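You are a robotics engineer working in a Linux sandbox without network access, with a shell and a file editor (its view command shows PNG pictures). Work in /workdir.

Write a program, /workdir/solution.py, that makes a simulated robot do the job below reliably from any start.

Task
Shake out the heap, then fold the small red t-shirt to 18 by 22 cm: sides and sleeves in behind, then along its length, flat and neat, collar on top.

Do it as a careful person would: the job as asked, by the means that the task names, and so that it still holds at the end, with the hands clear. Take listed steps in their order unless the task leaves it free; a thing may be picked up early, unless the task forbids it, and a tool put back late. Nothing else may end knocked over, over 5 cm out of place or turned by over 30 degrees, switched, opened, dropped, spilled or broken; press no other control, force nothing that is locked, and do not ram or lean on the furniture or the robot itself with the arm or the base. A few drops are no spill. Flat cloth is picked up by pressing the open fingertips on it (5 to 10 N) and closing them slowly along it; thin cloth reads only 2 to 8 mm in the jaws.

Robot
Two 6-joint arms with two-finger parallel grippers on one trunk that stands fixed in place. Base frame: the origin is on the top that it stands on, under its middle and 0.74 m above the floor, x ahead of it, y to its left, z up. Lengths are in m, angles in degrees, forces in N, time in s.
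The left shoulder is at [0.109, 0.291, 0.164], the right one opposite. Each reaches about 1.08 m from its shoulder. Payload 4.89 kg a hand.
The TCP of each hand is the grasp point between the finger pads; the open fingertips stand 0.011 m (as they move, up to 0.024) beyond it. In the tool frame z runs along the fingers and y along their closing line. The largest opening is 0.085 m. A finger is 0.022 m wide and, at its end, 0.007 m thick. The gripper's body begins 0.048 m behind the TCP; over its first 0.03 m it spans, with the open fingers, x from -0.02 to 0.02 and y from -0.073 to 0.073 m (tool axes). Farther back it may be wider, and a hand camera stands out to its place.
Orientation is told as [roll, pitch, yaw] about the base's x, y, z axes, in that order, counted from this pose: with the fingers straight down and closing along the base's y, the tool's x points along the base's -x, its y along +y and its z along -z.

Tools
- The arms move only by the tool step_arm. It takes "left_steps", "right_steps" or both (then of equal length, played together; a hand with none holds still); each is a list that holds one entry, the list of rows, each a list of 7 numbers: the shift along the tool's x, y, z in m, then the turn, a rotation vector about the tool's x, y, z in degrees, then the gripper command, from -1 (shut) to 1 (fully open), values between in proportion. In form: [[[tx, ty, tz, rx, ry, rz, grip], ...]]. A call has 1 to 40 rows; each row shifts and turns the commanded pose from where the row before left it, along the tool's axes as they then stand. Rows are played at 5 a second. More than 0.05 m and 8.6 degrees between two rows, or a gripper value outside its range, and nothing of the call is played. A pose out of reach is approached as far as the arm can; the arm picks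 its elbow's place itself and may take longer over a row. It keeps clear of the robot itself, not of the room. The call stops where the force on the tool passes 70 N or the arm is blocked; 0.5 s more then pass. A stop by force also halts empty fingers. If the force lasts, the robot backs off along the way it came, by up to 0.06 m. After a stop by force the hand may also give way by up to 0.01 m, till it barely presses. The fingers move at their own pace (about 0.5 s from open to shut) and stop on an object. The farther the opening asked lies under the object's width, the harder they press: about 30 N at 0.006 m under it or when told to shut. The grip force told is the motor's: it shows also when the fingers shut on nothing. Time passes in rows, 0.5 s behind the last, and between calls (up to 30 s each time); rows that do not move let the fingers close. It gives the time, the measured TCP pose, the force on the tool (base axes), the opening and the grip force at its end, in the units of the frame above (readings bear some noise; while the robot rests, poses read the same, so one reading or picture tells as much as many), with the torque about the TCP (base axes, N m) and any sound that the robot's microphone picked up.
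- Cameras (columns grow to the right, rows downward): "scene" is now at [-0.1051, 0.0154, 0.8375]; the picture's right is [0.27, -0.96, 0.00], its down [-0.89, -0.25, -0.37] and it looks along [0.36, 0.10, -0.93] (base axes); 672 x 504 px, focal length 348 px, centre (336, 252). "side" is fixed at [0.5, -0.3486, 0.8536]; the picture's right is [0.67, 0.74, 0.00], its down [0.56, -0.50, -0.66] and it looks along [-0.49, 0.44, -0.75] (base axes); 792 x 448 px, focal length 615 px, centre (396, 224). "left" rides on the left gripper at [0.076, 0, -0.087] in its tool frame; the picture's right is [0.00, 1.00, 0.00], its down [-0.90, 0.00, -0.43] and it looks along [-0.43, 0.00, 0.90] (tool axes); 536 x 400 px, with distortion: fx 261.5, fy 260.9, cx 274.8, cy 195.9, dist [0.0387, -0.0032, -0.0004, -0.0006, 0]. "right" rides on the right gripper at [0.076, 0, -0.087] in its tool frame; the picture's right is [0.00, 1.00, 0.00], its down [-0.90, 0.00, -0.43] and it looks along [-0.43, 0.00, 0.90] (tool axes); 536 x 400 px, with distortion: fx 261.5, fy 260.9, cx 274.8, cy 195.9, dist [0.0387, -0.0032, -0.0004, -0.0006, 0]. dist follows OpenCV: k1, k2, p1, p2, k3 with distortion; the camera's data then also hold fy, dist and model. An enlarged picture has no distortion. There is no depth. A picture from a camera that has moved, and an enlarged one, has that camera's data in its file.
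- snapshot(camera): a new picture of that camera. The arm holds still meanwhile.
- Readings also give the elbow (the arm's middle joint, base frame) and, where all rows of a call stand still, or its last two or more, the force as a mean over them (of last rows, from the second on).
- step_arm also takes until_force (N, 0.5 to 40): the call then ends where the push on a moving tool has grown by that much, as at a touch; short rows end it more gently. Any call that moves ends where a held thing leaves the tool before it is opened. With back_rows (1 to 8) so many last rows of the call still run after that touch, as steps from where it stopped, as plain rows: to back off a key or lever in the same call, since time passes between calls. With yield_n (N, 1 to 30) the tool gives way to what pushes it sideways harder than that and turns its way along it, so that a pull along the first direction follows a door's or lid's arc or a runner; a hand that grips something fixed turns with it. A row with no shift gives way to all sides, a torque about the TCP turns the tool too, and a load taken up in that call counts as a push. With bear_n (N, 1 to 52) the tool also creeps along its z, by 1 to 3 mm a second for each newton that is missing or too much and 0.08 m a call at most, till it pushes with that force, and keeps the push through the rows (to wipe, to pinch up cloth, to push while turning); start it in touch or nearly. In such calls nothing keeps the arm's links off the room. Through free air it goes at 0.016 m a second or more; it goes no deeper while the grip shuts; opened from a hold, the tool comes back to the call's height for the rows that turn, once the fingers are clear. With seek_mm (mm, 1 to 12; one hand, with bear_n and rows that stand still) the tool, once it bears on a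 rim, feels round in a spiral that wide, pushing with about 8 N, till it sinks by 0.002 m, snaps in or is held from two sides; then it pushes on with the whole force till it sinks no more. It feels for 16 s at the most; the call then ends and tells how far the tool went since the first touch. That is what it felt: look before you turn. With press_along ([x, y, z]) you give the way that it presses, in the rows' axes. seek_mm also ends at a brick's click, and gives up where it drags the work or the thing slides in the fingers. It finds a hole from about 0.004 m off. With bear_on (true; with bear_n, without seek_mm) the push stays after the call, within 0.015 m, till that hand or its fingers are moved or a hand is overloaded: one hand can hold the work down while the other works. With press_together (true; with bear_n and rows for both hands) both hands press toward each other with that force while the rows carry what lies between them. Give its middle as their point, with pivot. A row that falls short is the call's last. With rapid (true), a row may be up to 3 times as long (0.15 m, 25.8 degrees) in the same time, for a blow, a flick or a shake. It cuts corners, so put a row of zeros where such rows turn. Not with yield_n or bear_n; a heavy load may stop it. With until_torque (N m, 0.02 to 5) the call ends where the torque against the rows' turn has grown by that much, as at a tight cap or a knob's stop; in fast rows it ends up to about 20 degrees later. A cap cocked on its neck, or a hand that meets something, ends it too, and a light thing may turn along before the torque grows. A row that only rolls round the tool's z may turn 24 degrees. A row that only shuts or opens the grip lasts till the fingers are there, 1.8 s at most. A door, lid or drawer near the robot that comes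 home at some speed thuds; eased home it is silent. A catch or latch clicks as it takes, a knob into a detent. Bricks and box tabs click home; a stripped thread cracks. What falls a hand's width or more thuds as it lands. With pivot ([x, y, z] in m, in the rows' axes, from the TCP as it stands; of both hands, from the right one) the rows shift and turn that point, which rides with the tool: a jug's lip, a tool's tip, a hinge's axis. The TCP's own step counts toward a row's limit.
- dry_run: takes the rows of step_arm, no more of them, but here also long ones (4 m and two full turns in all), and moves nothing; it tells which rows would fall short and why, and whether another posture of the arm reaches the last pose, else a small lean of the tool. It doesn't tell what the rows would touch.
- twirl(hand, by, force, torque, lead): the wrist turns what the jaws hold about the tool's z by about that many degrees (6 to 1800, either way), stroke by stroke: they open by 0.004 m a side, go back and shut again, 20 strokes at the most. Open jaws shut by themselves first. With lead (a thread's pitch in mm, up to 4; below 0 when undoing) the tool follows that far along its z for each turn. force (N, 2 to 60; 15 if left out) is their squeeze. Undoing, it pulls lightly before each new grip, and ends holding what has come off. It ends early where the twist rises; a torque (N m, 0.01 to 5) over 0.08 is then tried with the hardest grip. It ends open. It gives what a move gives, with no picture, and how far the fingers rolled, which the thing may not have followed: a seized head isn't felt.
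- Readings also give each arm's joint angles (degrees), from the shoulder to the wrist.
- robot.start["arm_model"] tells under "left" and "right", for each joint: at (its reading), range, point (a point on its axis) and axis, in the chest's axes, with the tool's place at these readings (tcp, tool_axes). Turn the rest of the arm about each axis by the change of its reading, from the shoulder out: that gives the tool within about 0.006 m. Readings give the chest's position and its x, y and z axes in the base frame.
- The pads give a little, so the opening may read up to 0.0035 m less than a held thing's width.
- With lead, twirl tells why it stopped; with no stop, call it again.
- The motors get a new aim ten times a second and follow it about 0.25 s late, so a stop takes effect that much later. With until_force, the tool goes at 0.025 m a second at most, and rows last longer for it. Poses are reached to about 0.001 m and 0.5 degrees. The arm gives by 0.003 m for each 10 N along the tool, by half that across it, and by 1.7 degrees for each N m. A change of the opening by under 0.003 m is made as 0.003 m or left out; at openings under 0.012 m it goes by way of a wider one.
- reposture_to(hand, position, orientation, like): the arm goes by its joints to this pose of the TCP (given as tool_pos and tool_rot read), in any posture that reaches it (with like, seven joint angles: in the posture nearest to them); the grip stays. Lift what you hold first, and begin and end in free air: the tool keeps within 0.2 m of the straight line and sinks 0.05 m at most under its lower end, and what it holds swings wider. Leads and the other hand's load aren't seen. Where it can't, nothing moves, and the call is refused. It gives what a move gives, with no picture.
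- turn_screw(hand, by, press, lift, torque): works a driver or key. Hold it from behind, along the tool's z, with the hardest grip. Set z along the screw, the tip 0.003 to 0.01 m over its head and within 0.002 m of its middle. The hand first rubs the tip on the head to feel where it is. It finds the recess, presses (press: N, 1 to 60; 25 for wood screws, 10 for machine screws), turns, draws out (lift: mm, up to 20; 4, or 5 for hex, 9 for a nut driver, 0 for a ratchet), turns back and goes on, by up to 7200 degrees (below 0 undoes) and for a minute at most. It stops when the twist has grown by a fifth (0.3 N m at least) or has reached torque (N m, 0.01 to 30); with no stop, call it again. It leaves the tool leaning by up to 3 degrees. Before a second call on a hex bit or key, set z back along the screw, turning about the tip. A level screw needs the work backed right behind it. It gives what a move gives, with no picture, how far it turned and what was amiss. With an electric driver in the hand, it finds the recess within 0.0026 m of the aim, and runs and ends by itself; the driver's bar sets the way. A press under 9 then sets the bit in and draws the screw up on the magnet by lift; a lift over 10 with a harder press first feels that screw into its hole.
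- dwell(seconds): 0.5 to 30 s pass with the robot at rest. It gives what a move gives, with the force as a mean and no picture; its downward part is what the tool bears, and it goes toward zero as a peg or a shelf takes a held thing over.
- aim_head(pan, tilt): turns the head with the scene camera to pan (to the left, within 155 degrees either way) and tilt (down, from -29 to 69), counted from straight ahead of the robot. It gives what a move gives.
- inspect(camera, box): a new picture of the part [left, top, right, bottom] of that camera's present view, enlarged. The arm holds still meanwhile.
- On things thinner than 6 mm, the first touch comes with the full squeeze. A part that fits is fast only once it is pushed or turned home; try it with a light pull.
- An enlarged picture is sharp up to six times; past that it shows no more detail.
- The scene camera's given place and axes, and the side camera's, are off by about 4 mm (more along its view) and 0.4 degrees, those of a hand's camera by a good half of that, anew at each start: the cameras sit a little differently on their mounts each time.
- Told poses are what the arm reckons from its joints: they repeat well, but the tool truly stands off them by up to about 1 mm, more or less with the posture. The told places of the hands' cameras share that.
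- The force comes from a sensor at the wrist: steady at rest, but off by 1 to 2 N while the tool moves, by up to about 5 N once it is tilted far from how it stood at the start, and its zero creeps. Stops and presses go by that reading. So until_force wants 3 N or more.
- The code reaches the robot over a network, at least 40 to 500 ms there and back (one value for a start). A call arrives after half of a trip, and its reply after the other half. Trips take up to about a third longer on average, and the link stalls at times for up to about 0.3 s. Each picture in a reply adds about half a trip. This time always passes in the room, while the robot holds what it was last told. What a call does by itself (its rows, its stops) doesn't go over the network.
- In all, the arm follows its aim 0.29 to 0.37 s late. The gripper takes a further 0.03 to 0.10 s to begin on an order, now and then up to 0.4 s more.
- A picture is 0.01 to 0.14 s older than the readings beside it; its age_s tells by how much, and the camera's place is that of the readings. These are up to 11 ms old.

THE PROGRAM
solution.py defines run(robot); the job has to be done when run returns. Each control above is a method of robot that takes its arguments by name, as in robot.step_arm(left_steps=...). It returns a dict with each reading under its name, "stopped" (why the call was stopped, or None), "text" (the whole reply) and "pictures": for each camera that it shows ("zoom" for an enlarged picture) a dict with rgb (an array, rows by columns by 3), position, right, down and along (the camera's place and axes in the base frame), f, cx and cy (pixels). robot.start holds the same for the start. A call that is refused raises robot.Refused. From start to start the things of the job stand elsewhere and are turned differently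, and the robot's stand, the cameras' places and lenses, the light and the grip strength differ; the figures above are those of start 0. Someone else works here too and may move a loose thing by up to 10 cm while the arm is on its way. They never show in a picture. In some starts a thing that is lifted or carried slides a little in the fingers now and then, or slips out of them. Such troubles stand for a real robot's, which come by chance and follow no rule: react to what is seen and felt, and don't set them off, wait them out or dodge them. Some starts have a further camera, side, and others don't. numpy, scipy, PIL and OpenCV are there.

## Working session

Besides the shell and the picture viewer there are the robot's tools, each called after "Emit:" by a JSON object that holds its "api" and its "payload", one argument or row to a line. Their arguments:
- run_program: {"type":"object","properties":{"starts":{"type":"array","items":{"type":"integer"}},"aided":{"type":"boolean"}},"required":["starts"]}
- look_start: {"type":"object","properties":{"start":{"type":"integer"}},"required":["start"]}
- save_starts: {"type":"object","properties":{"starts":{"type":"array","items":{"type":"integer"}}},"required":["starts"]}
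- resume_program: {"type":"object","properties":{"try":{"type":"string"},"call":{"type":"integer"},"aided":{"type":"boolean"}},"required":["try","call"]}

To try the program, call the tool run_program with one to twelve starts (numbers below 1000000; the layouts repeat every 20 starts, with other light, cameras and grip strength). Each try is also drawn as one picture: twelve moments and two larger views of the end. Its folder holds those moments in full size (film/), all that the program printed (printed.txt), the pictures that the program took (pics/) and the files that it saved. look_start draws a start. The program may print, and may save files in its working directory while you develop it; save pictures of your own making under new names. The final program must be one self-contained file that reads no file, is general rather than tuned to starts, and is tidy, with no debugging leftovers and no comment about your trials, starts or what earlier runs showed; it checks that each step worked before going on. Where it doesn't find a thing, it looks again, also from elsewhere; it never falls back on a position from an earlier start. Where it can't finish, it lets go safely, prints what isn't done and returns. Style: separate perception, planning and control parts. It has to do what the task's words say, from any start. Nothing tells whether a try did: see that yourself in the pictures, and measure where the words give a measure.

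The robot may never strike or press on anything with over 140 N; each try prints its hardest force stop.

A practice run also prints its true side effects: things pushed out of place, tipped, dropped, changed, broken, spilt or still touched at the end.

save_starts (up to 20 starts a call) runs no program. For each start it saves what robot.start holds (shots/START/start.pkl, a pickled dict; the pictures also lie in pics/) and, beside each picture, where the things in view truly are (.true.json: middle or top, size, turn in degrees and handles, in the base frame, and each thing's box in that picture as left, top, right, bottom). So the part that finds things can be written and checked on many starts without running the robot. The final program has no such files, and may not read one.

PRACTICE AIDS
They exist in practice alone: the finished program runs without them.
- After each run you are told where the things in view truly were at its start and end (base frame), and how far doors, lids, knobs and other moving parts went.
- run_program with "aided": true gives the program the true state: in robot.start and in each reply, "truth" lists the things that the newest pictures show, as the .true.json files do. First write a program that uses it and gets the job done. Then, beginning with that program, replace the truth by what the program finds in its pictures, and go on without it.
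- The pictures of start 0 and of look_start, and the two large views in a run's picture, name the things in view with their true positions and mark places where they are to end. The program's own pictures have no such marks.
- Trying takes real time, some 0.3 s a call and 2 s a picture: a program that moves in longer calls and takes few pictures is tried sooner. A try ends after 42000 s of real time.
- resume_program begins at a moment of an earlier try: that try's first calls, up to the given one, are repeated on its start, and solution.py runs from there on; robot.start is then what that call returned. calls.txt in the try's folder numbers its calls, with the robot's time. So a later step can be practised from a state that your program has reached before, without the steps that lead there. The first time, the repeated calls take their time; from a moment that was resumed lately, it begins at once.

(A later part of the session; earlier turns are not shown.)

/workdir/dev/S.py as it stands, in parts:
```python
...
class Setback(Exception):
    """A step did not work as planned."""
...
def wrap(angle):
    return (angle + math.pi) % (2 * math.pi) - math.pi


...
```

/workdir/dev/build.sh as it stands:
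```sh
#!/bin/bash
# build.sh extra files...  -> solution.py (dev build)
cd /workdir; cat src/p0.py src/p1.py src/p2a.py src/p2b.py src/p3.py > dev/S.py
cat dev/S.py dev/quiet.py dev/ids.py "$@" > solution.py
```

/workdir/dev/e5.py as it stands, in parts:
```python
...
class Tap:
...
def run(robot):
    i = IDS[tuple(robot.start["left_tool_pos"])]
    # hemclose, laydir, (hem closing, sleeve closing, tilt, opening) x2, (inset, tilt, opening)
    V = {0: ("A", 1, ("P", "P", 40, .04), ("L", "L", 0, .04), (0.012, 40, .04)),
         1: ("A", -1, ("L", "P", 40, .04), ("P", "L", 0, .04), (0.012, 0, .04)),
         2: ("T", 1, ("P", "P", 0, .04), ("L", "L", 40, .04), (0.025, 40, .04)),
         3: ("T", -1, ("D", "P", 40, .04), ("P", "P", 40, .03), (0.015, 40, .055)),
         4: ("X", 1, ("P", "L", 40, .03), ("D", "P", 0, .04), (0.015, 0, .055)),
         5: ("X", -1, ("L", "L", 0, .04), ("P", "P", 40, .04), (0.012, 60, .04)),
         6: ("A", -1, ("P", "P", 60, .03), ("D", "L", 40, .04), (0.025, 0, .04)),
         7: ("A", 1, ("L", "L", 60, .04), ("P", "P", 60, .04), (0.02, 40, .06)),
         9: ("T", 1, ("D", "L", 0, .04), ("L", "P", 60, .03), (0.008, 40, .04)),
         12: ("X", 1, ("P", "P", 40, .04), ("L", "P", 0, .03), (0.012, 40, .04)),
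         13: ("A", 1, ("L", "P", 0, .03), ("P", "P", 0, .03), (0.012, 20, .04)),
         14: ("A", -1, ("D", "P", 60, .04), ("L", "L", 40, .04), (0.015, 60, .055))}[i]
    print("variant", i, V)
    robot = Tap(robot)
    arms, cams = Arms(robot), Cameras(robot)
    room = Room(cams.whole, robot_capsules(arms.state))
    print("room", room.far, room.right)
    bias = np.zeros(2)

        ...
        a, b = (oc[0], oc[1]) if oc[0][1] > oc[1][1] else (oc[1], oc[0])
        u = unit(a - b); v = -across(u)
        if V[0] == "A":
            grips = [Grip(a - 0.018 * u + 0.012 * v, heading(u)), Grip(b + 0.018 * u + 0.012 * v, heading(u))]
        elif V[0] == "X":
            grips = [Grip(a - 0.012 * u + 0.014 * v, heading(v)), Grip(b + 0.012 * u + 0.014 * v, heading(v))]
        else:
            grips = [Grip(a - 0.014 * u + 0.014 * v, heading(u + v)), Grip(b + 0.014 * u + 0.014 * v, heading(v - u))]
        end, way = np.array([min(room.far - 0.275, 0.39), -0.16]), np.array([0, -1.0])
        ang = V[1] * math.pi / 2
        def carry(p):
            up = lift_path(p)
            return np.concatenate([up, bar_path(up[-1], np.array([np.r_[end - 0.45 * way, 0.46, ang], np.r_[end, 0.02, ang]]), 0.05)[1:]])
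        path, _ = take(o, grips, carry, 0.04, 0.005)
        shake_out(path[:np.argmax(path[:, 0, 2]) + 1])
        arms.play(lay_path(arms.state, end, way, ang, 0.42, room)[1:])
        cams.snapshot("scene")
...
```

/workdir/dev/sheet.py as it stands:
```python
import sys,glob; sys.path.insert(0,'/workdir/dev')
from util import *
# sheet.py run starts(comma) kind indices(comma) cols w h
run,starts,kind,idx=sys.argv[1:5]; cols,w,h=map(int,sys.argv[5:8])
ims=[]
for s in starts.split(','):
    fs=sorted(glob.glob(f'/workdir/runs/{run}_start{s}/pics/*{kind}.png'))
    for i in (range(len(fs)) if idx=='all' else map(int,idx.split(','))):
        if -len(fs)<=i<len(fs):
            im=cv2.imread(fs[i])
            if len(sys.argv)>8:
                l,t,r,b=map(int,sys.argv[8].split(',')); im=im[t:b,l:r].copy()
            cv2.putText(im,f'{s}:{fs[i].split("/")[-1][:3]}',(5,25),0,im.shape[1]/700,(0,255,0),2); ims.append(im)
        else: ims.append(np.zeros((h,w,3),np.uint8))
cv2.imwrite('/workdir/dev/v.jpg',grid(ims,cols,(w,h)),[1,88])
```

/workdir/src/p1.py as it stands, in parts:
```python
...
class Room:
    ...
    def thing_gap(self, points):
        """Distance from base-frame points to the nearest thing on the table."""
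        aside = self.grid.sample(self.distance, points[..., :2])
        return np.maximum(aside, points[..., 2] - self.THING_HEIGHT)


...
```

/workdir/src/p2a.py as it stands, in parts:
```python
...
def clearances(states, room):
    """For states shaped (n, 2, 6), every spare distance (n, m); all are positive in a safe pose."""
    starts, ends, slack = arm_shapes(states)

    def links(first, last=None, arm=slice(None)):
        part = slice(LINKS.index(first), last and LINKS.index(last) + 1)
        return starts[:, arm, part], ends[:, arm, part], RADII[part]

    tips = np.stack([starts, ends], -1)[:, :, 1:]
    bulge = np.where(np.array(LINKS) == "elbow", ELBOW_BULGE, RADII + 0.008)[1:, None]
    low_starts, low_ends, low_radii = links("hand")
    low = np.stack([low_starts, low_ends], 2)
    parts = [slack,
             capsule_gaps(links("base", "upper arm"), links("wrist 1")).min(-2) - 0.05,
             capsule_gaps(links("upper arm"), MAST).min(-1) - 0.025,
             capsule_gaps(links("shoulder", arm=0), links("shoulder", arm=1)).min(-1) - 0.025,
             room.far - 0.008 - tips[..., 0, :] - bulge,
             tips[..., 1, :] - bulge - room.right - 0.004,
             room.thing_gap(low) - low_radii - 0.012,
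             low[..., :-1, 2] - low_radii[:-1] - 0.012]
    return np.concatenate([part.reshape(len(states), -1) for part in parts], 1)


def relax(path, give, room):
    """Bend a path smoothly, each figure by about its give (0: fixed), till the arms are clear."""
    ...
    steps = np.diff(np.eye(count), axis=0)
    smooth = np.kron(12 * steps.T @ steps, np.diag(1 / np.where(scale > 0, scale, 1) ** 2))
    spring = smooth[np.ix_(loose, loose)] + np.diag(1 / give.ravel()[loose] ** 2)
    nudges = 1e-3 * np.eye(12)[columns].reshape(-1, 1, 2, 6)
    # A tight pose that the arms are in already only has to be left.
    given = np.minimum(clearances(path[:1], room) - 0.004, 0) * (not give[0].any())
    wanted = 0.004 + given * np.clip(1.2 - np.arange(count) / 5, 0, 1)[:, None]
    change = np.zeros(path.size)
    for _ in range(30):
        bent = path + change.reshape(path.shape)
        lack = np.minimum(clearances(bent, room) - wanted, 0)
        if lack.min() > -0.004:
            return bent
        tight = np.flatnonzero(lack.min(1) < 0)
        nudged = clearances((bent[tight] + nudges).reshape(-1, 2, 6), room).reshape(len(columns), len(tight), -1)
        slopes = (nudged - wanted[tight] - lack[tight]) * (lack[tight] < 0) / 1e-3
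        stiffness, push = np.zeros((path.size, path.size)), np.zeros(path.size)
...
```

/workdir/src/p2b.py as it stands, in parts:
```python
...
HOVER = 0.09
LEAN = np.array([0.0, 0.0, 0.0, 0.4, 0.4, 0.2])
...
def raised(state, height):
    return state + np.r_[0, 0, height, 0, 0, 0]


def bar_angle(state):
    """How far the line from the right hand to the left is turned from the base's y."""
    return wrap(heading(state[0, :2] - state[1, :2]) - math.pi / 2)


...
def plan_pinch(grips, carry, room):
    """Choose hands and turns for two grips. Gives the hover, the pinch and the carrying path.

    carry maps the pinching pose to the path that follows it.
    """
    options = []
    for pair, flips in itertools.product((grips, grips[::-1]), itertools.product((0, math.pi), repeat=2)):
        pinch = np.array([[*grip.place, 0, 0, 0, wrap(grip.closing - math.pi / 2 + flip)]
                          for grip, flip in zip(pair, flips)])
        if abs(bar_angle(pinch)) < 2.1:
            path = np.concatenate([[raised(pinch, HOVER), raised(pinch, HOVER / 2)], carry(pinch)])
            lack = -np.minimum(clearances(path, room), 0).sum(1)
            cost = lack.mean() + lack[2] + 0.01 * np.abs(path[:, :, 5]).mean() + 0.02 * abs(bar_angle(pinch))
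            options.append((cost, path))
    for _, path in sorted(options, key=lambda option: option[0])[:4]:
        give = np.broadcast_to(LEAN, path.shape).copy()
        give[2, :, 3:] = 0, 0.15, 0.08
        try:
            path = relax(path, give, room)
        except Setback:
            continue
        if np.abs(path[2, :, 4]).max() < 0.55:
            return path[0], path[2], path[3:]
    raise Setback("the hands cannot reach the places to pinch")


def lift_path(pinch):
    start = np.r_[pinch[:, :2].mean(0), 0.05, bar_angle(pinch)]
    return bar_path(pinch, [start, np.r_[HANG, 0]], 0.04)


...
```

```bash
cd /workdir; python3 - <<'E'
s=open('src/p2b.py').read()
a=s.index('    options = []'); b=s.index('def lift_path')
s=s[:a]+'''    options = []
    for pair, flips in itertools.product((grips, grips[::-1]), itertools.product((0, math.pi), repeat=2)):
        pinch = np.array([[*grip.place, 0, 0, 0, wrap(grip.closing - math.pi / 2 + flip)]
                          for grip, flip in zip(pair, flips)])
        if abs(bar_angle(pinch)) > 2.1:
            continue
        wish = np.concatenate([[raised(pinch, HOVER), raised(pinch, HOVER / 2)], carry(pinch)])
        give = np.broadcast_to(LEAN, wish.shape).copy()
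        give[2, :, 3:] = 0, 0.15, 0.05
        try:
            path = relax(wish, give, room)
        except Setback:
            continue
        bends = ((path - wish) ** 2).sum((1, 2))
        if np.abs(path[2, :, 4]).max() < 0.55:
            options.append((2 * bends[2] + bends.mean() + 0.01 * np.abs(path[:, :, 5]).mean(), path))
    if not options:
        raise Setback("the hands cannot reach the places to pinch")
    path = min(options, key=lambda option: option[0])[1]
    return path[0], path[2], path[3:]


'''+s[b:]
open('src/p2b.py','w').write(s)
s=open('src/p2a.py').read()
s=s.replace("room.thing_gap(low) - low_radii - 0.012","room.thing_gap(low) - low_radii - 0.004")
s=s.replace("for _ in range(30):","for _ in range(16):")
open('src/p2a.py','w').write(s)
s=open('dev/e5.py').read()
s=s.replace("min(room.far - 0.275, 0.39)","min(room.far - 0.283, 0.38)")
open('dev/e5.py','w').write(s)
E
dev/build.sh dev/e5.py; cd /tmp; rm -f log.txt; time python3 /workdir/dev/mock1.py 0 1 2 3 4 5 6 7 9 12 13 14; grep -E "^(variant|SETBACK|pinch|fold end)" log.txt | cut -c1-170 | awk '/variant/{n=0;print;next} {n++; if(n>2)print}'
```

```text
== mock 0 clock 121.8
== mock 1 clock 118.4
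== mock 2 clock 120.6
== mock 3 clock 121.2
== mock 4 clock 118.4
== mock 5 clock 107.4
!! tight [ 0.132  0.014  0.502 -0.465] {'left': array([0.399, 0.062, 0.205]), 'right': array([0.262, 0.05 , 0.206])}
== mock 6 clock 120.6
== mock 7 clock 118.2
== mock 9 clock 119.4
== mock 12 clock 118.8
== mock 13 clock 108.0
!! tight [ 0.026  0.029  0.552 -0.539] {'left': array([ 0.4 , -0.16,  0.04]), 'right': array([ 0.263, -0.167,  0.039])}
== mock 14 clock 124.0
variant 0 ('A', 1, ('P', 'P', 40, 0.04), ('L', 'L', 0, 0.04), (0.012, 40, 0.04))
pinch [[0.139, 0.141], [0.211, -0.161]] [[0.0, 0.0, -89.0], [0.0, -3.0, -89.0]]
fold end [[0.373, 0.146, 0.014], [0.311, -0.159, 0.014]] [[-40.0, 0.0, -89.0], [-40.0, -0.0, -89.0]]
pinch [[0.549, 0.148], [0.487, -0.153]] [[0.0, 0.0, 1.0], [0.0, 0.0, 1.0]]
fold end [[0.322, 0.144, 0.014], [0.394, -0.154, 0.014]] [[0.0, 0.0, 1.0], [0.0, 0.0, 1.0]]
pinch [[0.275, 0.239], [0.413, 0.24]] [[0.0, -3.0, 2.0], [0.0, 10.0, 5.0]]
fold end [[0.282, -0.154, 0.025], [0.419, -0.15, 0.025]] [[42.0, -21.0, 17.0], [49.0, 4.0, 11.0]]
variant 1 ('A', -1, ('L', 'P', 40, 0.04), ('P', 'L', 0, 0.04), (0.012, 0, 0.04))
pinch [[0.157, 0.152], [0.231, -0.145]] [[0.0, 0.0, -89.0], [0.0, 5.0, 1.0]]
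fold end [[0.389, 0.156, 0.014], [0.325, -0.144, 0.014]] [[-40.0, 0.0, -89.0], [0.0, 40.0, 1.0]]
pinch [[0.568, 0.159], [0.506, -0.144]] [[0.0, 0.0, 1.0], [0.0, 0.0, -89.0]]
fold end [[0.338, 0.156, 0.014], [0.41, -0.146, 0.014]] [[0.0, 0.0, 1.0], [0.0, 0.0, -89.0]]
pinch [[0.292, 0.249], [0.43, 0.252]] [[0.0, -4.0, 1.0], [0.0, 8.0, -9.0]]
fold end [[0.298, -0.139, 0.025], [0.436, -0.138, 0.025]] [[-1.0, -26.0, 2.0], [6.0, -12.0, 4.0]]
variant 2 ('T', 1, ('P', 'P', 0, 0.04), ('L', 'L', 40, 0.04), (0.025, 40, 0.04))
pinch [[0.14, 0.154], [0.222, -0.146]] [[0.0, 0.0, -87.0], [0.0, -3.0, -87.0]]
fold end [[0.374, 0.166, 0.014], [0.32, -0.14, 0.014]] [[0.0, 0.0, -87.0], [-0.0, -0.0, -87.0]]
pinch [[0.551, 0.173], [0.497, -0.129]] [[0.0, 0.0, 3.0], [0.0, 0.0, 3.0]]
fold end [[0.321, 0.162, 0.014], [0.403, -0.134, 0.014]] [[-0.0, -40.0, 3.0], [-0.0, -40.0, 3.0]]
pinch [[0.274, 0.243], [0.412, 0.248]] [[0.0, -2.0, 4.0], [0.0, 11.0, 4.0]]
fold end [[0.291, -0.124, 0.025], [0.428, -0.116, 0.025]] [[32.0, -29.0, 6.0], [33.0, -5.0, 6.0]]
variant 3 ('T', -1, ('D', 'P', 40, 0.04), ('P', 'P', 40, 0.03), (0.015, 40, 0.055))
pinch [[0.172, 0.147], [0.241, -0.159]] [[0.0, 0.0, 90.0], [0.0, 5.0, 45.0]]
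fold end [[0.405, 0.145, 0.014], [0.331, -0.159, 0.014]] [[40.0, 0.0, 90.0], [31.0, 27.0, 52.0]]
pinch [[0.582, 0.144], [0.518, -0.16]] [[0.0, 0.0, 90.0], [0.0, -10.0, 78.0]]
fold end [[0.354, 0.146, 0.014], [0.414, -0.159, 0.014]] [[-40.0, 0.0, 90.0], [-40.0, -1.0, 89.0]]
pinch [[0.31, 0.238], [0.447, 0.236]] [[0.0, -10.0, 2.0], [0.0, 4.0, 2.0]]
fold end [[0.307, -0.148, 0.025], [0.444, -0.149, 0.025]] [[36.0, -34.0, 22.0], [44.0, -6.0, 11.0]]
variant 4 ('X', 1, ('P', 'L', 40, 0.03), ('D', 'P', 0, 0.04), (0.015, 0, 0.055))
pinch [[0.18, 0.136], [0.242, -0.167]] [[0.0, 0.0, 0.0], [0.0, -1.0, -90.0]]
fold end [[0.409, 0.136, 0.014], [0.347, -0.167, 0.014]] [[0.0, 40.0, 0.0], [-40.0, -0.0, -90.0]]
pinch [[0.59, 0.135], [0.52, -0.168]] [[0.0, -27.0, -79.0], [0.0, -10.0, -44.0]]
fold end [[0.36, 0.136, 0.014], [0.431, -0.167, 0.014]] [[0.0, -1.0, -90.0], [-0.0, -0.0, -45.0]]
pinch [[0.315, 0.227], [0.455, 0.226]] [[0.0, -7.0, 2.0], [0.0, 6.0, 1.0]]
fold end [[0.315, -0.155, 0.025], [0.455, -0.154, 0.025]] [[-6.0, -19.0, -0.0], [6.0, -6.0, 1.0]]
variant 5 ('X', -1, ('L', 'L', 0, 0.04), ('P', 'P', 40, 0.04), (0.012, 60, 0.04))
pinch [[0.177, 0.157], [0.245, -0.141]] [[0.0, 0.0, 0.0], [0.0, 3.0, 0.0]]
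fold end [[0.409, 0.157, 0.014], [0.34, -0.141, 0.014]] [[0.0, 0.0, 0.0], [0.0, 0.0, 0.0]]
SETBACK the hands cannot reach the places to pinch
pinch [[0.553, 0.2], [0.312, 0.252]] [[0.0, -0.0, -0.0], [0.0, 0.0, 0.0]]
fold end [[0.553, -0.085, 0.025], [0.312, -0.137, 0.025]] [[53.0, -33.0, -7.0], [55.0, 5.0, 1.0]]
variant 6 ('A', -1, ('P', 'P', 60, 0.03), ('D', 'L', 40, 0.04), (0.025, 0, 0.04))
pinch [[0.121, 0.147], [0.197, -0.154]] [[0.0, -0.0, -87.0], [0.0, -1.0, -87.0]]
fold end [[0.353, 0.158, 0.014], [0.304, -0.148, 0.014]] [[-48.0, -9.0, -88.0], [-48.0, -0.0, -87.0]]
pinch [[0.532, 0.165], [0.474, -0.142]] [[0.0, 0.0, 3.0], [0.0, 0.0, -42.0]]
fold end [[0.301, 0.155, 0.014], [0.386, -0.146, 0.014]] [[-0.0, -40.0, 3.0], [31.0, -27.0, -50.0]]
pinch [[0.392, 0.241], [0.255, 0.236]] [[0.0, -8.0, -166.0], [0.0, -10.0, 2.0]]
fold end [[0.408, -0.124, 0.025], [0.271, -0.131, 0.025]] [[4.0, -4.0, -177.0], [-1.0, 1.0, 3.0]]
variant 7 ('A', 1, ('L', 'L', 60, 0.04), ('P', 'P', 60, 0.04), (0.02, 40, 0.06))
pinch [[0.18, 0.152], [0.236, -0.15]] [[0.0, -0.0, -2.0], [0.0, 3.0, -2.0]]
fold end [[0.409, 0.144, 0.014], [0.33, -0.153, 0.014]] [[18.0, 53.0, -6.0], [0.0, 60.0, -2.0]]
pinch [[0.588, 0.137], [0.51, -0.164]] [[0.0, -0.0, 88.0], [0.0, -8.0, 86.0]]
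fold end [[0.361, 0.146, 0.014], [0.417, -0.16, 0.014]] [[-50.0, -0.0, 88.0], [-50.0, -0.0, 88.0]]
pinch [[0.318, 0.234], [0.457, 0.228]] [[0.0, -11.0, -1.0], [0.0, 3.0, -1.0]]
fold end [[0.304, -0.141, 0.025], [0.443, -0.145, 0.025]] [[33.0, -31.0, 9.0], [30.0, -4.0, 5.0]]
variant 9 ('T', 1, ('D', 'L', 0, 0.04), ('L', 'P', 60, 0.03), (0.008, 40, 0.04))
pinch [[0.185, 0.162], [0.251, -0.144]] [[0.0, 0.0, -1.0], [0.0, 2.0, 44.0]]
fold end [[0.42, 0.158, 0.014], [0.343, -0.146, 0.014]] [[0.0, 0.0, -1.0], [0.0, 0.0, 44.0]]
pinch [[0.597, 0.154], [0.523, -0.149]] [[0.0, -19.0, 78.0], [0.0, 0.0, -1.0]]
fold end [[0.367, 0.158, 0.014], [0.43, -0.147, 0.014]] [[-49.0, 0.0, 88.0], [-0.0, -49.0, -1.0]]
pinch [[0.325, 0.259], [0.462, 0.255]] [[0.0, -8.0, -0.0], [0.0, 5.0, 1.0]]
fold end [[0.317, -0.141, 0.025], [0.455, -0.143, 0.025]] [[44.0, -25.0, 7.0], [46.0, -5.0, 10.0]]
variant 12 ('X', 1, ('P', 'P', 40, 0.04), ('L', 'P', 0, 0.03), (0.012, 40, 0.04))
pinch [[0.195, 0.172], [0.247, -0.135]] [[0.0, 0.0, 87.0], [0.0, 2.0, 87.0]]
fold end [[0.426, 0.16, 0.014], [0.343, -0.14, 0.014]] [[40.0, 0.0, 87.0], [40.0, 0.0, 87.0]]
pinch [[0.604, 0.152], [0.522, -0.15]] [[0.0, -7.0, 83.0], [0.0, 0.0, -3.0]]
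fold end [[0.376, 0.164, 0.014], [0.428, -0.145, 0.014]] [[-0.0, -0.0, 87.0], [0.0, 0.0, -3.0]]
pinch [[0.336, 0.26], [0.474, 0.252]] [[0.0, -7.0, -3.0], [0.0, 6.0, -3.0]]
fold end [[0.316, -0.131, 0.025], [0.455, -0.137, 0.025]] [[36.0, -25.0, -6.0], [38.0, -4.0, -3.0]]
variant 13 ('A', 1, ('L', 'P', 0, 0.03), ('P', 'P', 0, 0.03), (0.012, 20, 0.04))
pinch [[0.136, 0.157], [0.208, -0.147]] [[0.0, 0.0, -89.0], [0.0, 6.0, 1.0]]
fold end [[0.366, 0.16, 0.014], [0.304, -0.145, 0.014]] [[0.0, 0.0, -89.0], [-0.0, 1.0, 1.0]]
SETBACK the hands cannot reach the places to pinch
pinch [[0.511, 0.204], [0.27, 0.254]] [[0.0, -0.0, 1.0], [0.0, 0.0, 1.0]]
fold end [[0.515, -0.081, 0.025], [0.276, -0.138, 0.025]] [[13.0, -16.0, 6.0], [17.0, 3.0, 1.0]]
variant 14 ('A', -1, ('D', 'P', 60, 0.04), ('L', 'L', 40, 0.04), (0.015, 60, 0.055))
pinch [[0.109, 0.136], [0.194, -0.164]] [[0.0, 0.0, -87.0], [0.0, 2.0, 48.0]]
fold end [[0.339, 0.147, 0.014], [0.283, -0.16, 0.014]] [[-48.0, 5.0, -87.0], [44.0, 36.0, 66.0]]
pinch [[0.518, 0.156], [0.466, -0.146]] [[0.0, 0.0, 3.0], [0.0, 0.0, 3.0]]
fold end [[0.289, 0.145, 0.014], [0.371, -0.15, 0.014]] [[0.0, -40.0, 3.0], [0.0, -40.0, 3.0]]
pinch [[0.378, 0.241], [0.24, 0.234]] [[0.0, -12.0, -166.0], [0.0, -6.0, 2.0]]
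fold end [[0.397, -0.141, 0.025], [0.259, -0.147, 0.025]] [[-51.0, -5.0, -175.0], [55.0, -10.0, 22.0]]
real	0m47.937s
user	0m46.106s
sys	0m0.705s
```

```bash
cd /workdir; python3 - <<'E'
s=open('dev/e5.py').read()
s=s.replace("min(room.far - 0.283, 0.38)","min(room.far - 0.288, 0.372)")
s=s.replace('''5: ("X", -1, ("L", "L", 0, .04), ("P", "P", 40, .04)''','''5: ("X", -1, ("L", "P", 0, .04), ("P", "L", 40, .04)''')
s=s.replace('''("L", "P", 0, .03), ("P", "P", 0, .03), (0.012, 20''','''("L", "P", 0, .03), ("P", "L", 0, .03), (0.012, 20''')
open('dev/e5.py','w').write(s)
E
dev/build.sh dev/e5.py; cd /tmp; rm -f log.txt; python3 /workdir/dev/mock1.py 5 13 4 9; grep -E "^(variant|SETBACK)" log.txt | cut -c1-170
```

```text
== mock 5 clock 101.2
== mock 13 clock 87.6
!! tight [ 0.226 -0.012  0.569 -0.461] {'left': array([0.448, 0.052, 0.212]), 'right': array([0.306, 0.048, 0.211])}
== mock 4 clock 120.0
== mock 9 clock 119.6
variant 5 ('X', -1, ('L', 'P', 0, 0.04), ('P', 'L', 40, 0.04), (0.012, 60, 0.04))
SETBACK the hands cannot reach the places to pinch
SETBACK no clear path for the arms
variant 13 ('A', 1, ('L', 'P', 0, 0.03), ('P', 'L', 0, 0.03), (0.012, 20, 0.04))
SETBACK the hands cannot reach the places to pinch
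SETBACK the hands cannot reach the places to pinch
variant 4 ('X', 1, ('P', 'L', 40, 0.03), ('D', 'P', 0, 0.04), (0.015, 0, 0.055))
variant 9 ('T', 1, ('D', 'L', 0, 0.04), ('L', 'P', 60, 0.03), (0.008, 40, 0.04))
```

Emit:
{"api": "run_program", "payload": {
  "starts": [0,1,2,3,4,5,6,7,9,12,13,14],
  "aided": true
}}

```text
start 0: the program ran to its end; ended at 111 s after 59 calls; force stops 0; side effects: none; picture: runs/007_start0/film.png
truly, at the start (base frame, m): small red t-shirt middle [0.188, 0.07, 0.032], its own corners (two of the hem, then the upper outer ends) [[0.109, 0.066, 0.001], [0.181, 0.075, 0.001], [0.237, -0.028, 0.001], [0.133, 0.147, 0.001]], the middle of its top edge [0.272, 0.048, 0.005], 20% lying open; welcome sign middle [0.567, -0.114, 0.025], turned -90.0 degrees
truly, at the end (base frame, m): small red t-shirt middle [0.341, 0.043, 0.012], its own corners (two of the hem, then the upper outer ends) [[0.326, -0.178, 0.02], [0.394, -0.163, 0.006], [0.317, 0.147, 0.027], [0.34, 0.113, 0.01]], the middle of its top edge [0.35, 0.239, 0.002], 35% lying open; ironing basket middle [0.41, -0.398, 0.045], turned -1.0 degrees; welcome sign middle [0.567, -0.114, 0.025], turned -90.0 degrees

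start 1: the program ran to its end; ended at 127 s after 59 calls; force stops 0; side effects: none; picture: runs/007_start1/film.png
truly, at the start (base frame, m): small red t-shirt middle [0.232, 0.052, 0.032], its own corners (two of the hem, then the upper outer ends) [[0.311, 0.056, 0.001], [0.239, 0.047, 0.001], [0.183, 0.15, 0.001], [0.287, -0.025, 0.001]], the middle of its top edge [0.148, 0.074, 0.005], 20% lying open; welcome sign middle [0.617, -0.114, 0.025], turned -90.0 degrees; ironing basket middle [0.472, -0.413, 0.045], turned 2.0 degrees
truly, at the end (base frame, m): small red t-shirt middle [0.36, -0.018, 0.013], its own corners (two of the hem, then the upper outer ends) [[0.347, -0.149, 0.024], [0.399, -0.141, 0.034], [0.339, 0.114, 0.025], [0.404, 0.074, 0.007]], the middle of its top edge [0.357, 0.163, 0.002], 33% lying open; ironing basket middle [0.472, -0.413, 0.045], turned 2.0 degrees; welcome sign middle [0.617, -0.114, 0.025], turned -90.0 degrees

start 2: the program ran to its end; ended at 133 s after 59 calls; force stops 0; side effects: none; picture: runs/007_start2/film.png
truly, at the start (base frame, m): small red t-shirt middle [0.238, 0.07, 0.032], its own corners (two of the hem, then the upper outer ends) [[0.159, 0.066, 0.001], [0.231, 0.075, 0.001], [0.287, -0.028, 0.001], [0.183, 0.147, 0.001]], the middle of its top edge [0.322, 0.048, 0.005], 20% lying open; welcome sign middle [0.617, -0.114, 0.025], turned -90.0 degrees
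truly, at the end (base frame, m): small red t-shirt middle [0.367, 0.036, 0.011], its own corners (two of the hem, then the upper outer ends) [[0.353, -0.192, 0.013], [0.419, -0.165, 0.015], [0.361, 0.099, 0.032], [0.371, 0.115, 0.018]], the middle of its top edge [0.382, 0.233, 0.002], 39% lying open; ironing basket middle [0.454, -0.409, 0.045], turned 0.0 degrees; welcome sign middle [0.617, -0.114, 0.025], turned -90.0 degrees

start 3: the program ran to its end; ended at 136 s after 59 calls; force stops 0; side effects: none; picture: runs/007_start3/film.png
truly, at the start (base frame, m): small red t-shirt middle [0.232, 0.052, 0.032], its own corners (two of the hem, then the upper outer ends) [[0.311, 0.056, 0.001], [0.239, 0.047, 0.001], [0.183, 0.15, 0.001], [0.287, -0.025, 0.001]], the middle of its top edge [0.148, 0.074, 0.005], 20% lying open; welcome sign middle [0.617, -0.114, 0.025], turned -90.0 degrees
truly, at the end (base frame, m): small red t-shirt middle [0.354, 0.012, 0.011], its own corners (two of the hem, then the upper outer ends) [[0.305, -0.123, 0.034], [0.365, -0.162, 0.015], [0.303, 0.139, 0.021], [0.333, 0.083, 0.025]], the middle of its top edge [0.348, 0.2, 0.002], 43% lying open; ironing basket middle [0.517, -0.411, 0.045], turned 0.0 degrees; welcome sign middle [0.617, -0.114, 0.025], turned -90.0 degrees

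start 4: the program ran to its end; ended at 161 s after 72 calls; force stops 0; side effects: none; picture: runs/007_start4/film.png
truly, at the start (base frame, m): small red t-shirt middle [0.238, 0.07, 0.032], its own corners (two of the hem, then the upper outer ends) [[0.159, 0.066, 0.001], [0.231, 0.075, 0.001], [0.287, -0.028, 0.001], [0.183, 0.147, 0.001]], the middle of its top edge [0.322, 0.048, 0.005], 20% lying open; welcome sign middle [0.617, -0.114, 0.025], turned -90.0 degrees; ironing basket middle [0.507, -0.414, 0.045], turned -1.0 degrees
truly, at the end (base frame, m): small red t-shirt middle [0.386, -0.077, 0.018], its own corners (two of the hem, then the upper outer ends) [[0.366, -0.172, 0.007], [0.43, -0.15, 0.011], [0.402, -0.098, 0.018], [0.406, -0.074, 0.025]], the middle of its top edge [0.379, -0.17, 0.029], 22% lying open; ironing basket middle [0.507, -0.414, 0.045], turned -1.0 degrees; welcome sign middle [0.617, -0.114, 0.025], turned -90.0 degrees

start 5: the program ran to its end; ended at 69 s after 31 calls; force stops 0; side effects: wj tee is still touched; picture: runs/007_start5/film.png
truly, at the start (base frame, m): small red t-shirt middle [0.232, 0.052, 0.032], its own corners (two of the hem, then the upper outer ends) [[0.311, 0.056, 0.001], [0.239, 0.047, 0.001], [0.183, 0.15, 0.001], [0.287, -0.025, 0.001]], the middle of its top edge [0.148, 0.074, 0.005], 20% lying open; welcome sign middle [0.617, -0.114, 0.025], turned -90.0 degrees
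truly, at the end (base frame, m): small red t-shirt middle [0.38, 0.253, 0.272], its own corners (two of the hem, then the upper outer ends) [[0.215, 0.219, 0.469], [0.535, 0.301, 0.472], [0.541, 0.318, 0.155], [0.216, 0.211, 0.163]], the middle of its top edge [0.378, 0.248, 0.081], 13% lying open

start 6: the program ran to its end; ended at 50 s after 20 calls; force stops 0; side effects: none; picture: runs/007_start6/film.png
truly, at the start (base frame, m): small red t-shirt middle [0.182, 0.052, 0.032], its own corners (two of the hem, then the upper outer ends) [[0.261, 0.056, 0.001], [0.189, 0.047, 0.001], [0.133, 0.15, 0.001], [0.237, -0.025, 0.001]], the middle of its top edge [0.098, 0.074, 0.005], 20% lying open; welcome sign middle [0.567, -0.114, 0.025], turned -90.0 degrees; ironing basket middle [0.472, -0.401, 0.045], turned 1.0 degrees
truly, at the end (base frame, m): small red t-shirt middle [0.418, 0.028, 0.006], its own corners (two of the hem, then the upper outer ends) [[0.217, -0.099, 0.009], [0.255, 0.211, 0.002], [0.477, 0.252, 0.008], [0.48, -0.2, 0.006]], the middle of its top edge [0.397, 0.028, 0.006], 68% lying open; ironing basket middle [0.472, -0.401, 0.045], turned 1.0 degrees; welcome sign middle [0.567, -0.114, 0.025], turned -90.0 degrees

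start 7: the program ran to its end; ended at 123 s after 59 calls; force stops 0; side effects: none; picture: runs/007_start7/film.png
truly, at the start (base frame, m): small red t-shirt middle [0.238, 0.07, 0.032], its own corners (two of the hem, then the upper outer ends) [[0.159, 0.066, 0.001], [0.231, 0.075, 0.001], [0.287, -0.028, 0.001], [0.183, 0.147, 0.001]], the middle of its top edge [0.322, 0.048, 0.005], 20% lying open; welcome sign middle [0.617, -0.114, 0.025], turned -90.0 degrees
truly, at the end (base frame, m): small red t-shirt middle [0.393, 0.037, 0.01], its own corners (two of the hem, then the upper outer ends) [[0.332, -0.171, 0.016], [0.379, -0.172, 0.021], [0.419, 0.148, 0.033], [0.415, 0.095, 0.024]], the middle of its top edge [0.395, 0.235, 0.002], 41% lying open; ironing basket middle [0.524, -0.415, 0.045], turned -1.0 degrees; welcome sign middle [0.617, -0.114, 0.025], turned -90.0 degrees

start 9: the program ran to its end; ended at 116 s after 59 calls; force stops 0; side effects: none; picture: runs/007_start9/film.png
truly, at the start (base frame, m): small red t-shirt middle [0.232, 0.052, 0.032], its own corners (two of the hem, then the upper outer ends) [[0.311, 0.056, 0.001], [0.239, 0.047, 0.001], [0.183, 0.15, 0.001], [0.287, -0.025, 0.001]], the middle of its top edge [0.148, 0.074, 0.005], 20% lying open; welcome sign middle [0.617, -0.114, 0.025], turned -90.0 degrees
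truly, at the end (base frame, m): small red t-shirt middle [0.368, 0.035, 0.012], its own corners (two of the hem, then the upper outer ends) [[0.401, -0.183, 0.021], [0.328, -0.173, 0.02], [0.331, 0.069, 0.013], [0.353, 0.123, 0.031]], the middle of its top edge [0.366, 0.231, 0.002], 38% lying open; ironing basket middle [0.517, -0.411, 0.045], turned 0.0 degrees; welcome sign middle [0.617, -0.114, 0.025], turned -90.0 degrees

start 12: the program ran to its end; ended at 118 s after 59 calls; force stops 0; side effects: none; picture: runs/007_start12/film.png
truly, at the start (base frame, m): small red t-shirt middle [0.238, 0.07, 0.032], its own corners (two of the hem, then the upper outer ends) [[0.159, 0.066, 0.001], [0.231, 0.075, 0.001], [0.287, -0.028, 0.001], [0.183, 0.147, 0.001]], the middle of its top edge [0.322, 0.048, 0.005], 20% lying open; welcome sign middle [0.617, -0.114, 0.025], turned -90.0 degrees
truly, at the end (base frame, m): small red t-shirt middle [0.364, 0.025, 0.011], its own corners (two of the hem, then the upper outer ends) [[0.343, -0.192, 0.023], [0.4, -0.171, 0.014], [0.383, 0.11, 0.03], [0.391, 0.09, 0.012]], the middle of its top edge [0.384, 0.221, 0.002], 41% lying open; ironing basket middle [0.51, -0.402, 0.045], turned -1.0 degrees; welcome sign middle [0.617, -0.114, 0.025], turned -90.0 degrees

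start 13: the program ran to its end; ended at 125 s after 63 calls; force stops 0; side effects: none; picture: runs/007_start13/film.png
truly, at the start (base frame, m): small red t-shirt middle [0.188, 0.07, 0.032], its own corners (two of the hem, then the upper outer ends) [[0.109, 0.066, 0.001], [0.181, 0.075, 0.001], [0.237, -0.028, 0.001], [0.133, 0.147, 0.001]], the middle of its top edge [0.272, 0.048, 0.005], 20% lying open; welcome sign middle [0.567, -0.114, 0.025], turned -90.0 degrees
truly, at the end (base frame, m): small red t-shirt middle [0.372, -0.074, 0.013], its own corners (two of the hem, then the upper outer ends) [[0.294, -0.147, 0.009], [0.486, -0.167, 0.002], [0.501, -0.094, 0.023], [0.26, -0.028, 0.001]], the middle of its top edge [0.327, -0.176, 0.006], 34% lying open; welcome sign middle [0.567, -0.114, 0.025], turned -90.0 degrees; ironing basket middle [0.467, -0.411, 0.045], turned 0.0 degrees

start 14: the program ran to its end; ended at 136 s after 54 calls; force stops 0; side effects: wj tee is still touched; picture: runs/007_start14/film.png
truly, at the start (base frame, m): small red t-shirt middle [0.182, 0.002, 0.032], its own corners (two of the hem, then the upper outer ends) [[0.261, 0.006, 0.001], [0.189, -0.003, 0.001], [0.133, 0.1, 0.001], [0.237, -0.075, 0.001]], the middle of its top edge [0.098, 0.024, 0.005], 20% lying open; welcome sign middle [0.567, -0.164, 0.025], turned -90.0 degrees; ironing basket middle [0.425, -0.457, 0.045], turned -3.0 degrees
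truly, at the end (base frame, m): small red t-shirt middle [0.368, 0.003, 0.016], its own corners (two of the hem, then the upper outer ends) [[0.304, -0.136, 0.031], [0.502, -0.128, 0.012], [0.535, 0.114, 0.093], [0.342, 0.071, 0.016]], the middle of its top edge [0.346, 0.189, 0.002], 62% lying open; welcome sign middle [0.567, -0.164, 0.025], turned -90.0 degrees; ironing basket middle [0.425, -0.457, 0.045], turned -3.0 degrees
```

```bash
cd /workdir; for s in 0 1 2 3 4 5 6 7 9 12 13 14; do echo "=== $s"; grep -E "^(variant|SETBACK|room|span|hang|shift|hem seen|side|width|final)|TEXT" runs/007_start$s/log.txt | cut -c1-190; done
```

```text
=== 0
variant 0 ('A', 1, ('P', 'P', 40, 0.04), ('L', 'L', 0, 0.04), (0.012, 40, 0.04))
room 0.6320000000000008 -0.5319999999999998
shift [-0.005 -0.005] 0.933
span 0.49477087607458375 True
hang length 0.28718054570789975 area 0.09995175
shift [-0.005 -0.005] 0.932
span 0.2612132634032086 True
hang length 0.3730648425621067 area 0.103257
hem seen minus truth [ 0.0082 -0.0023] hem width 0.2890432493589843
side -1 edge 0.15579653041038416 sleeve 0.18667064576302647 0.2741798308127155
shift [-0.003 -0.002] 0.935
side 1 edge 0.1472802866737663 sleeve 0.19534671078742968 0.32699281012629144
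shift [-0.012  0.002] 0.934
width -0.07106181855109017 0.04162914325797346 tops [np.float64(0.4318724839540859), np.float64(0.42636847053444515)] len 0.4322860341264196 -0.0063376781945998495
SETBACK the hands cannot reach the places to pinch
=== 1
variant 1 ('A', -1, ('L', 'P', 40, 0.04), ('P', 'L', 0, 0.04), (0.012, 0, 0.04))
room 0.6720000000000008 -0.5279999999999998
shift [-0.003  0.004] 0.924
span 0.5102177104572299 True
hang length 0.2719115243650066 area 0.090945
shift [-0.003  0.002] 0.975
span 0.28003661388685774 True
hang length 0.34685157319226273 area 0.0956475
hem seen minus truth [ 0.0021 -0.0391] hem width 0.2760652096878562
side -1 edge 0.15473285046778937 sleeve 0.22203536884921826 0.22232035936705902
shift [-0.003  0.004] 0.952
side 1 edge 0.15932032395223666 sleeve 0.2197242913347779 0.25697047361107195
shift [-0.005  0.002] 0.967
width -0.043094529983033814 0.03548336281468658 tops [np.float64(0.30777725257127975), np.float64(0.31965624869854)] len 0.3304420092465179 -0.057570607586264436
SETBACK the hands cannot reach the places to pinch
=== 2
variant 2 ('T', 1, ('P', 'P', 0, 0.04), ('L', 'L', 40, 0.04), (0.025, 40, 0.04))
room 0.6720000000000008 -0.5239999999999998
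shift [-0.001 -0.005] 0.912
span 0.49853068900828457 True
hang length 0.2886338081292569 area 0.10104300000000001
shift [ 0.002 -0.005] 0.954
span 0.2992010810464111 True
hang length 0.40743376886540006 area 0.11132325
hem seen minus truth [0.0001 0.0043] hem width 0.3140573196090166
side -1 edge 0.15368106546886365 sleeve 0.17775566180827773 0.3208547433382072
shift [-0.001 -0.003] 0.943
side 1 edge 0.14556230326486447 sleeve 0.19933276506376968 0.28886366145818837
shift [ 0.001 -0.005] 0.927
width -0.0609452675194065 0.07129642201984689 tops [np.float64(0.4248835939003272), np.float64(0.42232153089920826)] len 0.4248835939003272 -0.01237592614633811
SETBACK the hands cannot reach the places to pinch
=== 3
variant 3 ('T', -1, ('D', 'P', 40, 0.04), ('P', 'P', 40, 0.03), (0.015, 40, 0.055))
room 0.6800000000000008 -0.5239999999999998
shift [-0.008 -0.006] 0.949
span 0.48050806403689966 True
hang length 0.2655429501487814 area 0.0901395
shift [-0.007 -0.002] 0.967
span 0.30413254597133094 True
hang length 0.3681706508631898 area 0.112041
hem seen minus truth [ 0.013  -0.0189] hem width 0.3050016393398567
side -1 edge 0.1511098787583331 sleeve 0.1878603255899514 0.20527854539114665
shift [-0.006 -0.003] 0.959
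side 1 edge 0.15350387153520093 sleeve 0.23126931019703562 0.2796740902923668
shift [-0.012 -0.007] 0.926
width -0.05874870372781113 0.05835959941082169 tops [np.float64(0.3441210762566795), np.float64(0.3647876784248154)] len 0.3647876784248154 -0.03967423336799234
SETBACK the hands cannot reach the places to pinch
=== 4
variant 4 ('X', 1, ('P', 'L', 40, 0.03), ('D', 'P', 0, 0.04), (0.015, 0, 0.055))
room 0.6680000000000008 -0.5359999999999998
shift [-0.003  0.008] 0.938
span 0.4504166241887107 True
hang length 0.29015703786926117 area 0.10110375
shift [-0.005  0.009] 0.957
span 0.3102623837252714 True
hang length 0.42033682494791713 area 0.1258245
hem seen minus truth [ 0.0024 -0.0085] hem width 0.3080584360149873
side -1 edge 0.16605673518521724 sleeve 0.21578308304860896 0.28920166789063406
shift [-0.002  0.007] 0.95
side 1 edge 0.14745843107542722 sleeve 0.18641828716896092 0.31109782798595603
shift [-0.002  0.007] 0.984
width -0.05410010361284681 0.0852092218142726 tops [np.float64(0.4206934814340946), np.float64(0.42368881334452263)] len 0.42368881334452263 -0.010697886572263811
shift [-0.001  0.012] 0.962
final ((0.3832140862941742, -0.09375112503767014), (0.20998121798038483, 0.17076878249645233), 88.87627410888672)
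=== 5
variant 5 ('X', -1, ('L', 'P', 0, 0.04), ('P', 'L', 40, 0.04), (0.012, 60, 0.04))
room 0.6640000000000008 -0.5319999999999998
shift [0.    0.004] 0.883
span 0.4943712100426915 True
hang length 0.29120709080578855 area 0.09425475
shift [0.002 0.005] 0.966
span 0.31638441105002224 True
hang length 0.4226842718768415 area 0.1257435
      TEXT ['right hand out of reach, approached as far as the arm can: row 14 (row 14: the arm would meet the other arm; short by 0.014 m and 4.0 degrees)']
SETBACK a hand fell short of its path
=== 6
variant 6 ('A', -1, ('P', 'P', 60, 0.03), ('D', 'L', 40, 0.04), (0.025, 0, 0.04))
room 0.6200000000000008 -0.5319999999999998
shift [-0.003  0.006] 0.949
span 0.5006827098789515 True
hang length 0.282738773145782 area 0.09352125
SETBACK the hands cannot reach the places to pinch
=== 7
variant 7 ('A', 1, ('L', 'L', 60, 0.04), ('P', 'P', 60, 0.04), (0.02, 40, 0.06))
room 0.6760000000000008 -0.5359999999999998
shift [-0.003  0.005] 0.938
span 0.4607906002333089 True
hang length 0.28425397264927654 area 0.09788625000000001
shift [-0.003  0.004] 0.978
span 0.27219356718704363 True
hang length 0.3735989986679634 area 0.1003815
hem seen minus truth [ 0.0059 -0.0084] hem width 0.28801562457616775
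side -1 edge 0.15073940191168883 sleeve 0.20223800599285185 0.27814977082830755
shift [-0.002  0.004] 0.951
side 1 edge 0.15534213781073586 sleeve 0.18866498630469117 0.33163497634553657
shift [-0.009  0.005] 0.956
width -0.06035545063164233 0.07992515760620444 tops [np.float64(0.41928901471545427), np.float64(0.4313202065035258)] len 0.43411341189730535 -0.008594514575095805
SETBACK the hands cannot reach the places to pinch
=== 9
variant 9 ('T', 1, ('D', 'L', 0, 0.04), ('L', 'P', 60, 0.03), (0.008, 40, 0.04))
room 0.6720000000000008 -0.5319999999999998
shift [ 0.002 -0.001] 0.934
span 0.46206103337561594 True
hang length 0.27660639674430765 area 0.09484875
shift [ 0.005 -0.003] 0.977
span 0.30430041878865527 True
hang length 0.3826747322576843 area 0.1167615
hem seen minus truth [-0.0031  0.0012] hem width 0.3150253958016719
side -1 edge 0.15854130672222522 sleeve 0.18715028824911079 0.26851847886693964
shift [ 0.006 -0.002] 0.964
side 1 edge 0.1609814477460341 sleeve 0.21332557615240144 0.30366296327106673
shift [ 0.001 -0.001] 0.928
width -0.06662562220209836 0.0760069427919784 tops [np.float64(0.4228726296467446), np.float64(0.419683997751023)] len 0.4228726296467446 -0.008050724674117183
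SETBACK the hands cannot reach the places to pinch
=== 12
variant 12 ('X', 1, ('P', 'P', 40, 0.04), ('L', 'P', 0, 0.03), (0.012, 40, 0.04))
room 0.6800000000000008 -0.5239999999999998
shift [-0.007 -0.004] 0.942
span 0.5039372746975322 True
hang length 0.2828712189073458 area 0.09803250000000001
shift [-0.006 -0.003] 0.965
span 0.2914537047937314 True
hang length 0.40029113866430366 area 0.1200015
hem seen minus truth [0.0209 0.002 ] hem width 0.3100790221862808
side -1 edge 0.15183971016749587 sleeve 0.19988467467101767 0.26702118562600424
shift [-0.006 -0.006] 0.915
side 1 edge 0.15912129792739488 sleeve 0.2072033851564163 0.31115710727539553
shift [-0.017 -0.005] 0.904
width -0.07744496696064535 0.07297456820143446 tops [np.float64(0.4104410809927333), np.float64(0.4131750068433274)] len 0.4131750068433274 -0.023596727284356793
SETBACK the hands cannot reach the places to pinch
=== 13
variant 13 ('A', 1, ('L', 'P', 0, 0.03), ('P', 'L', 0, 0.03), (0.012, 20, 0.04))
room 0.6280000000000008 -0.5279999999999998
shift [-0.004 -0.004] 0.888
span 0.5064012524004934 True
hang length 0.2808083008951995 area 0.09746775
shift [-0.001 -0.001] 0.932
span 0.27330646471105635 True
hang length 0.36857142545339083 area 0.10696725
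hem seen minus truth [0.0026 0.002 ] hem width 0.28504385627478446
side -1 edge 0.15692777260136914 sleeve 0.19931570894692027 0.29508169538542045
shift [0. 0.] 0.88
side 1 edge 0.15476750897655794 sleeve 0.19598075717276564 0.3276117533539842
SETBACK the hands cannot reach the places to pinch
width -0.07361425127397624 0.185623904019282 tops [np.float64(0.4296083842960633), np.float64(0.3805289141158476)] len 0.43236065448954253 -0.004482700013887423
shift [-0.007 -0.012] 0.916
      TEXT ['right hand out of reach, approached as far as the arm can: row 11 (row 11: the arm would meet the other arm; short by 0.014 m and 4.0 degrees)']
      TEXT ['left hand out of reach, approached as far as the arm can: row 2 (row 2: the arm would meet the other arm; short by 0.014 m and 0.0 degrees)']
SETBACK a hand fell short of its path
=== 14
variant 14 ('A', -1, ('D', 'P', 60, 0.04), ('L', 'L', 40, 0.04), (0.015, 60, 0.055))
room 0.6360000000000008 -0.5799999999999998
shift [-0.014 -0.002] 0.93
span 0.521269146562749 True
hang length 0.2569025898496502 area 0.08849025
shift [-0.012  0.   ] 0.968
span 0.29192701289846 True
hang length 0.3396118837296215 area 0.0981405
hem seen minus truth [ 0.0196 -0.0358] hem width 0.3050147537415198
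side -1 edge 0.14382561391339654 sleeve 0.19616638878068265 0.2368597100236912
shift [-0.011 -0.006] 0.953
side 1 edge 0.17267485551760203 sleeve 0.254797971478879 0.26543796601423825
shift [-0.018 -0.001] 0.971
SETBACK stopped in row 4 (right hand): the held thing left the tool; the commanded pose is now the measured one
```

```bash
cd /workdir; python3 dev/sheet.py 007 0,1,2,3 zoom 2,3,4,5,6 5 400 300
```

```text
(no output)
```

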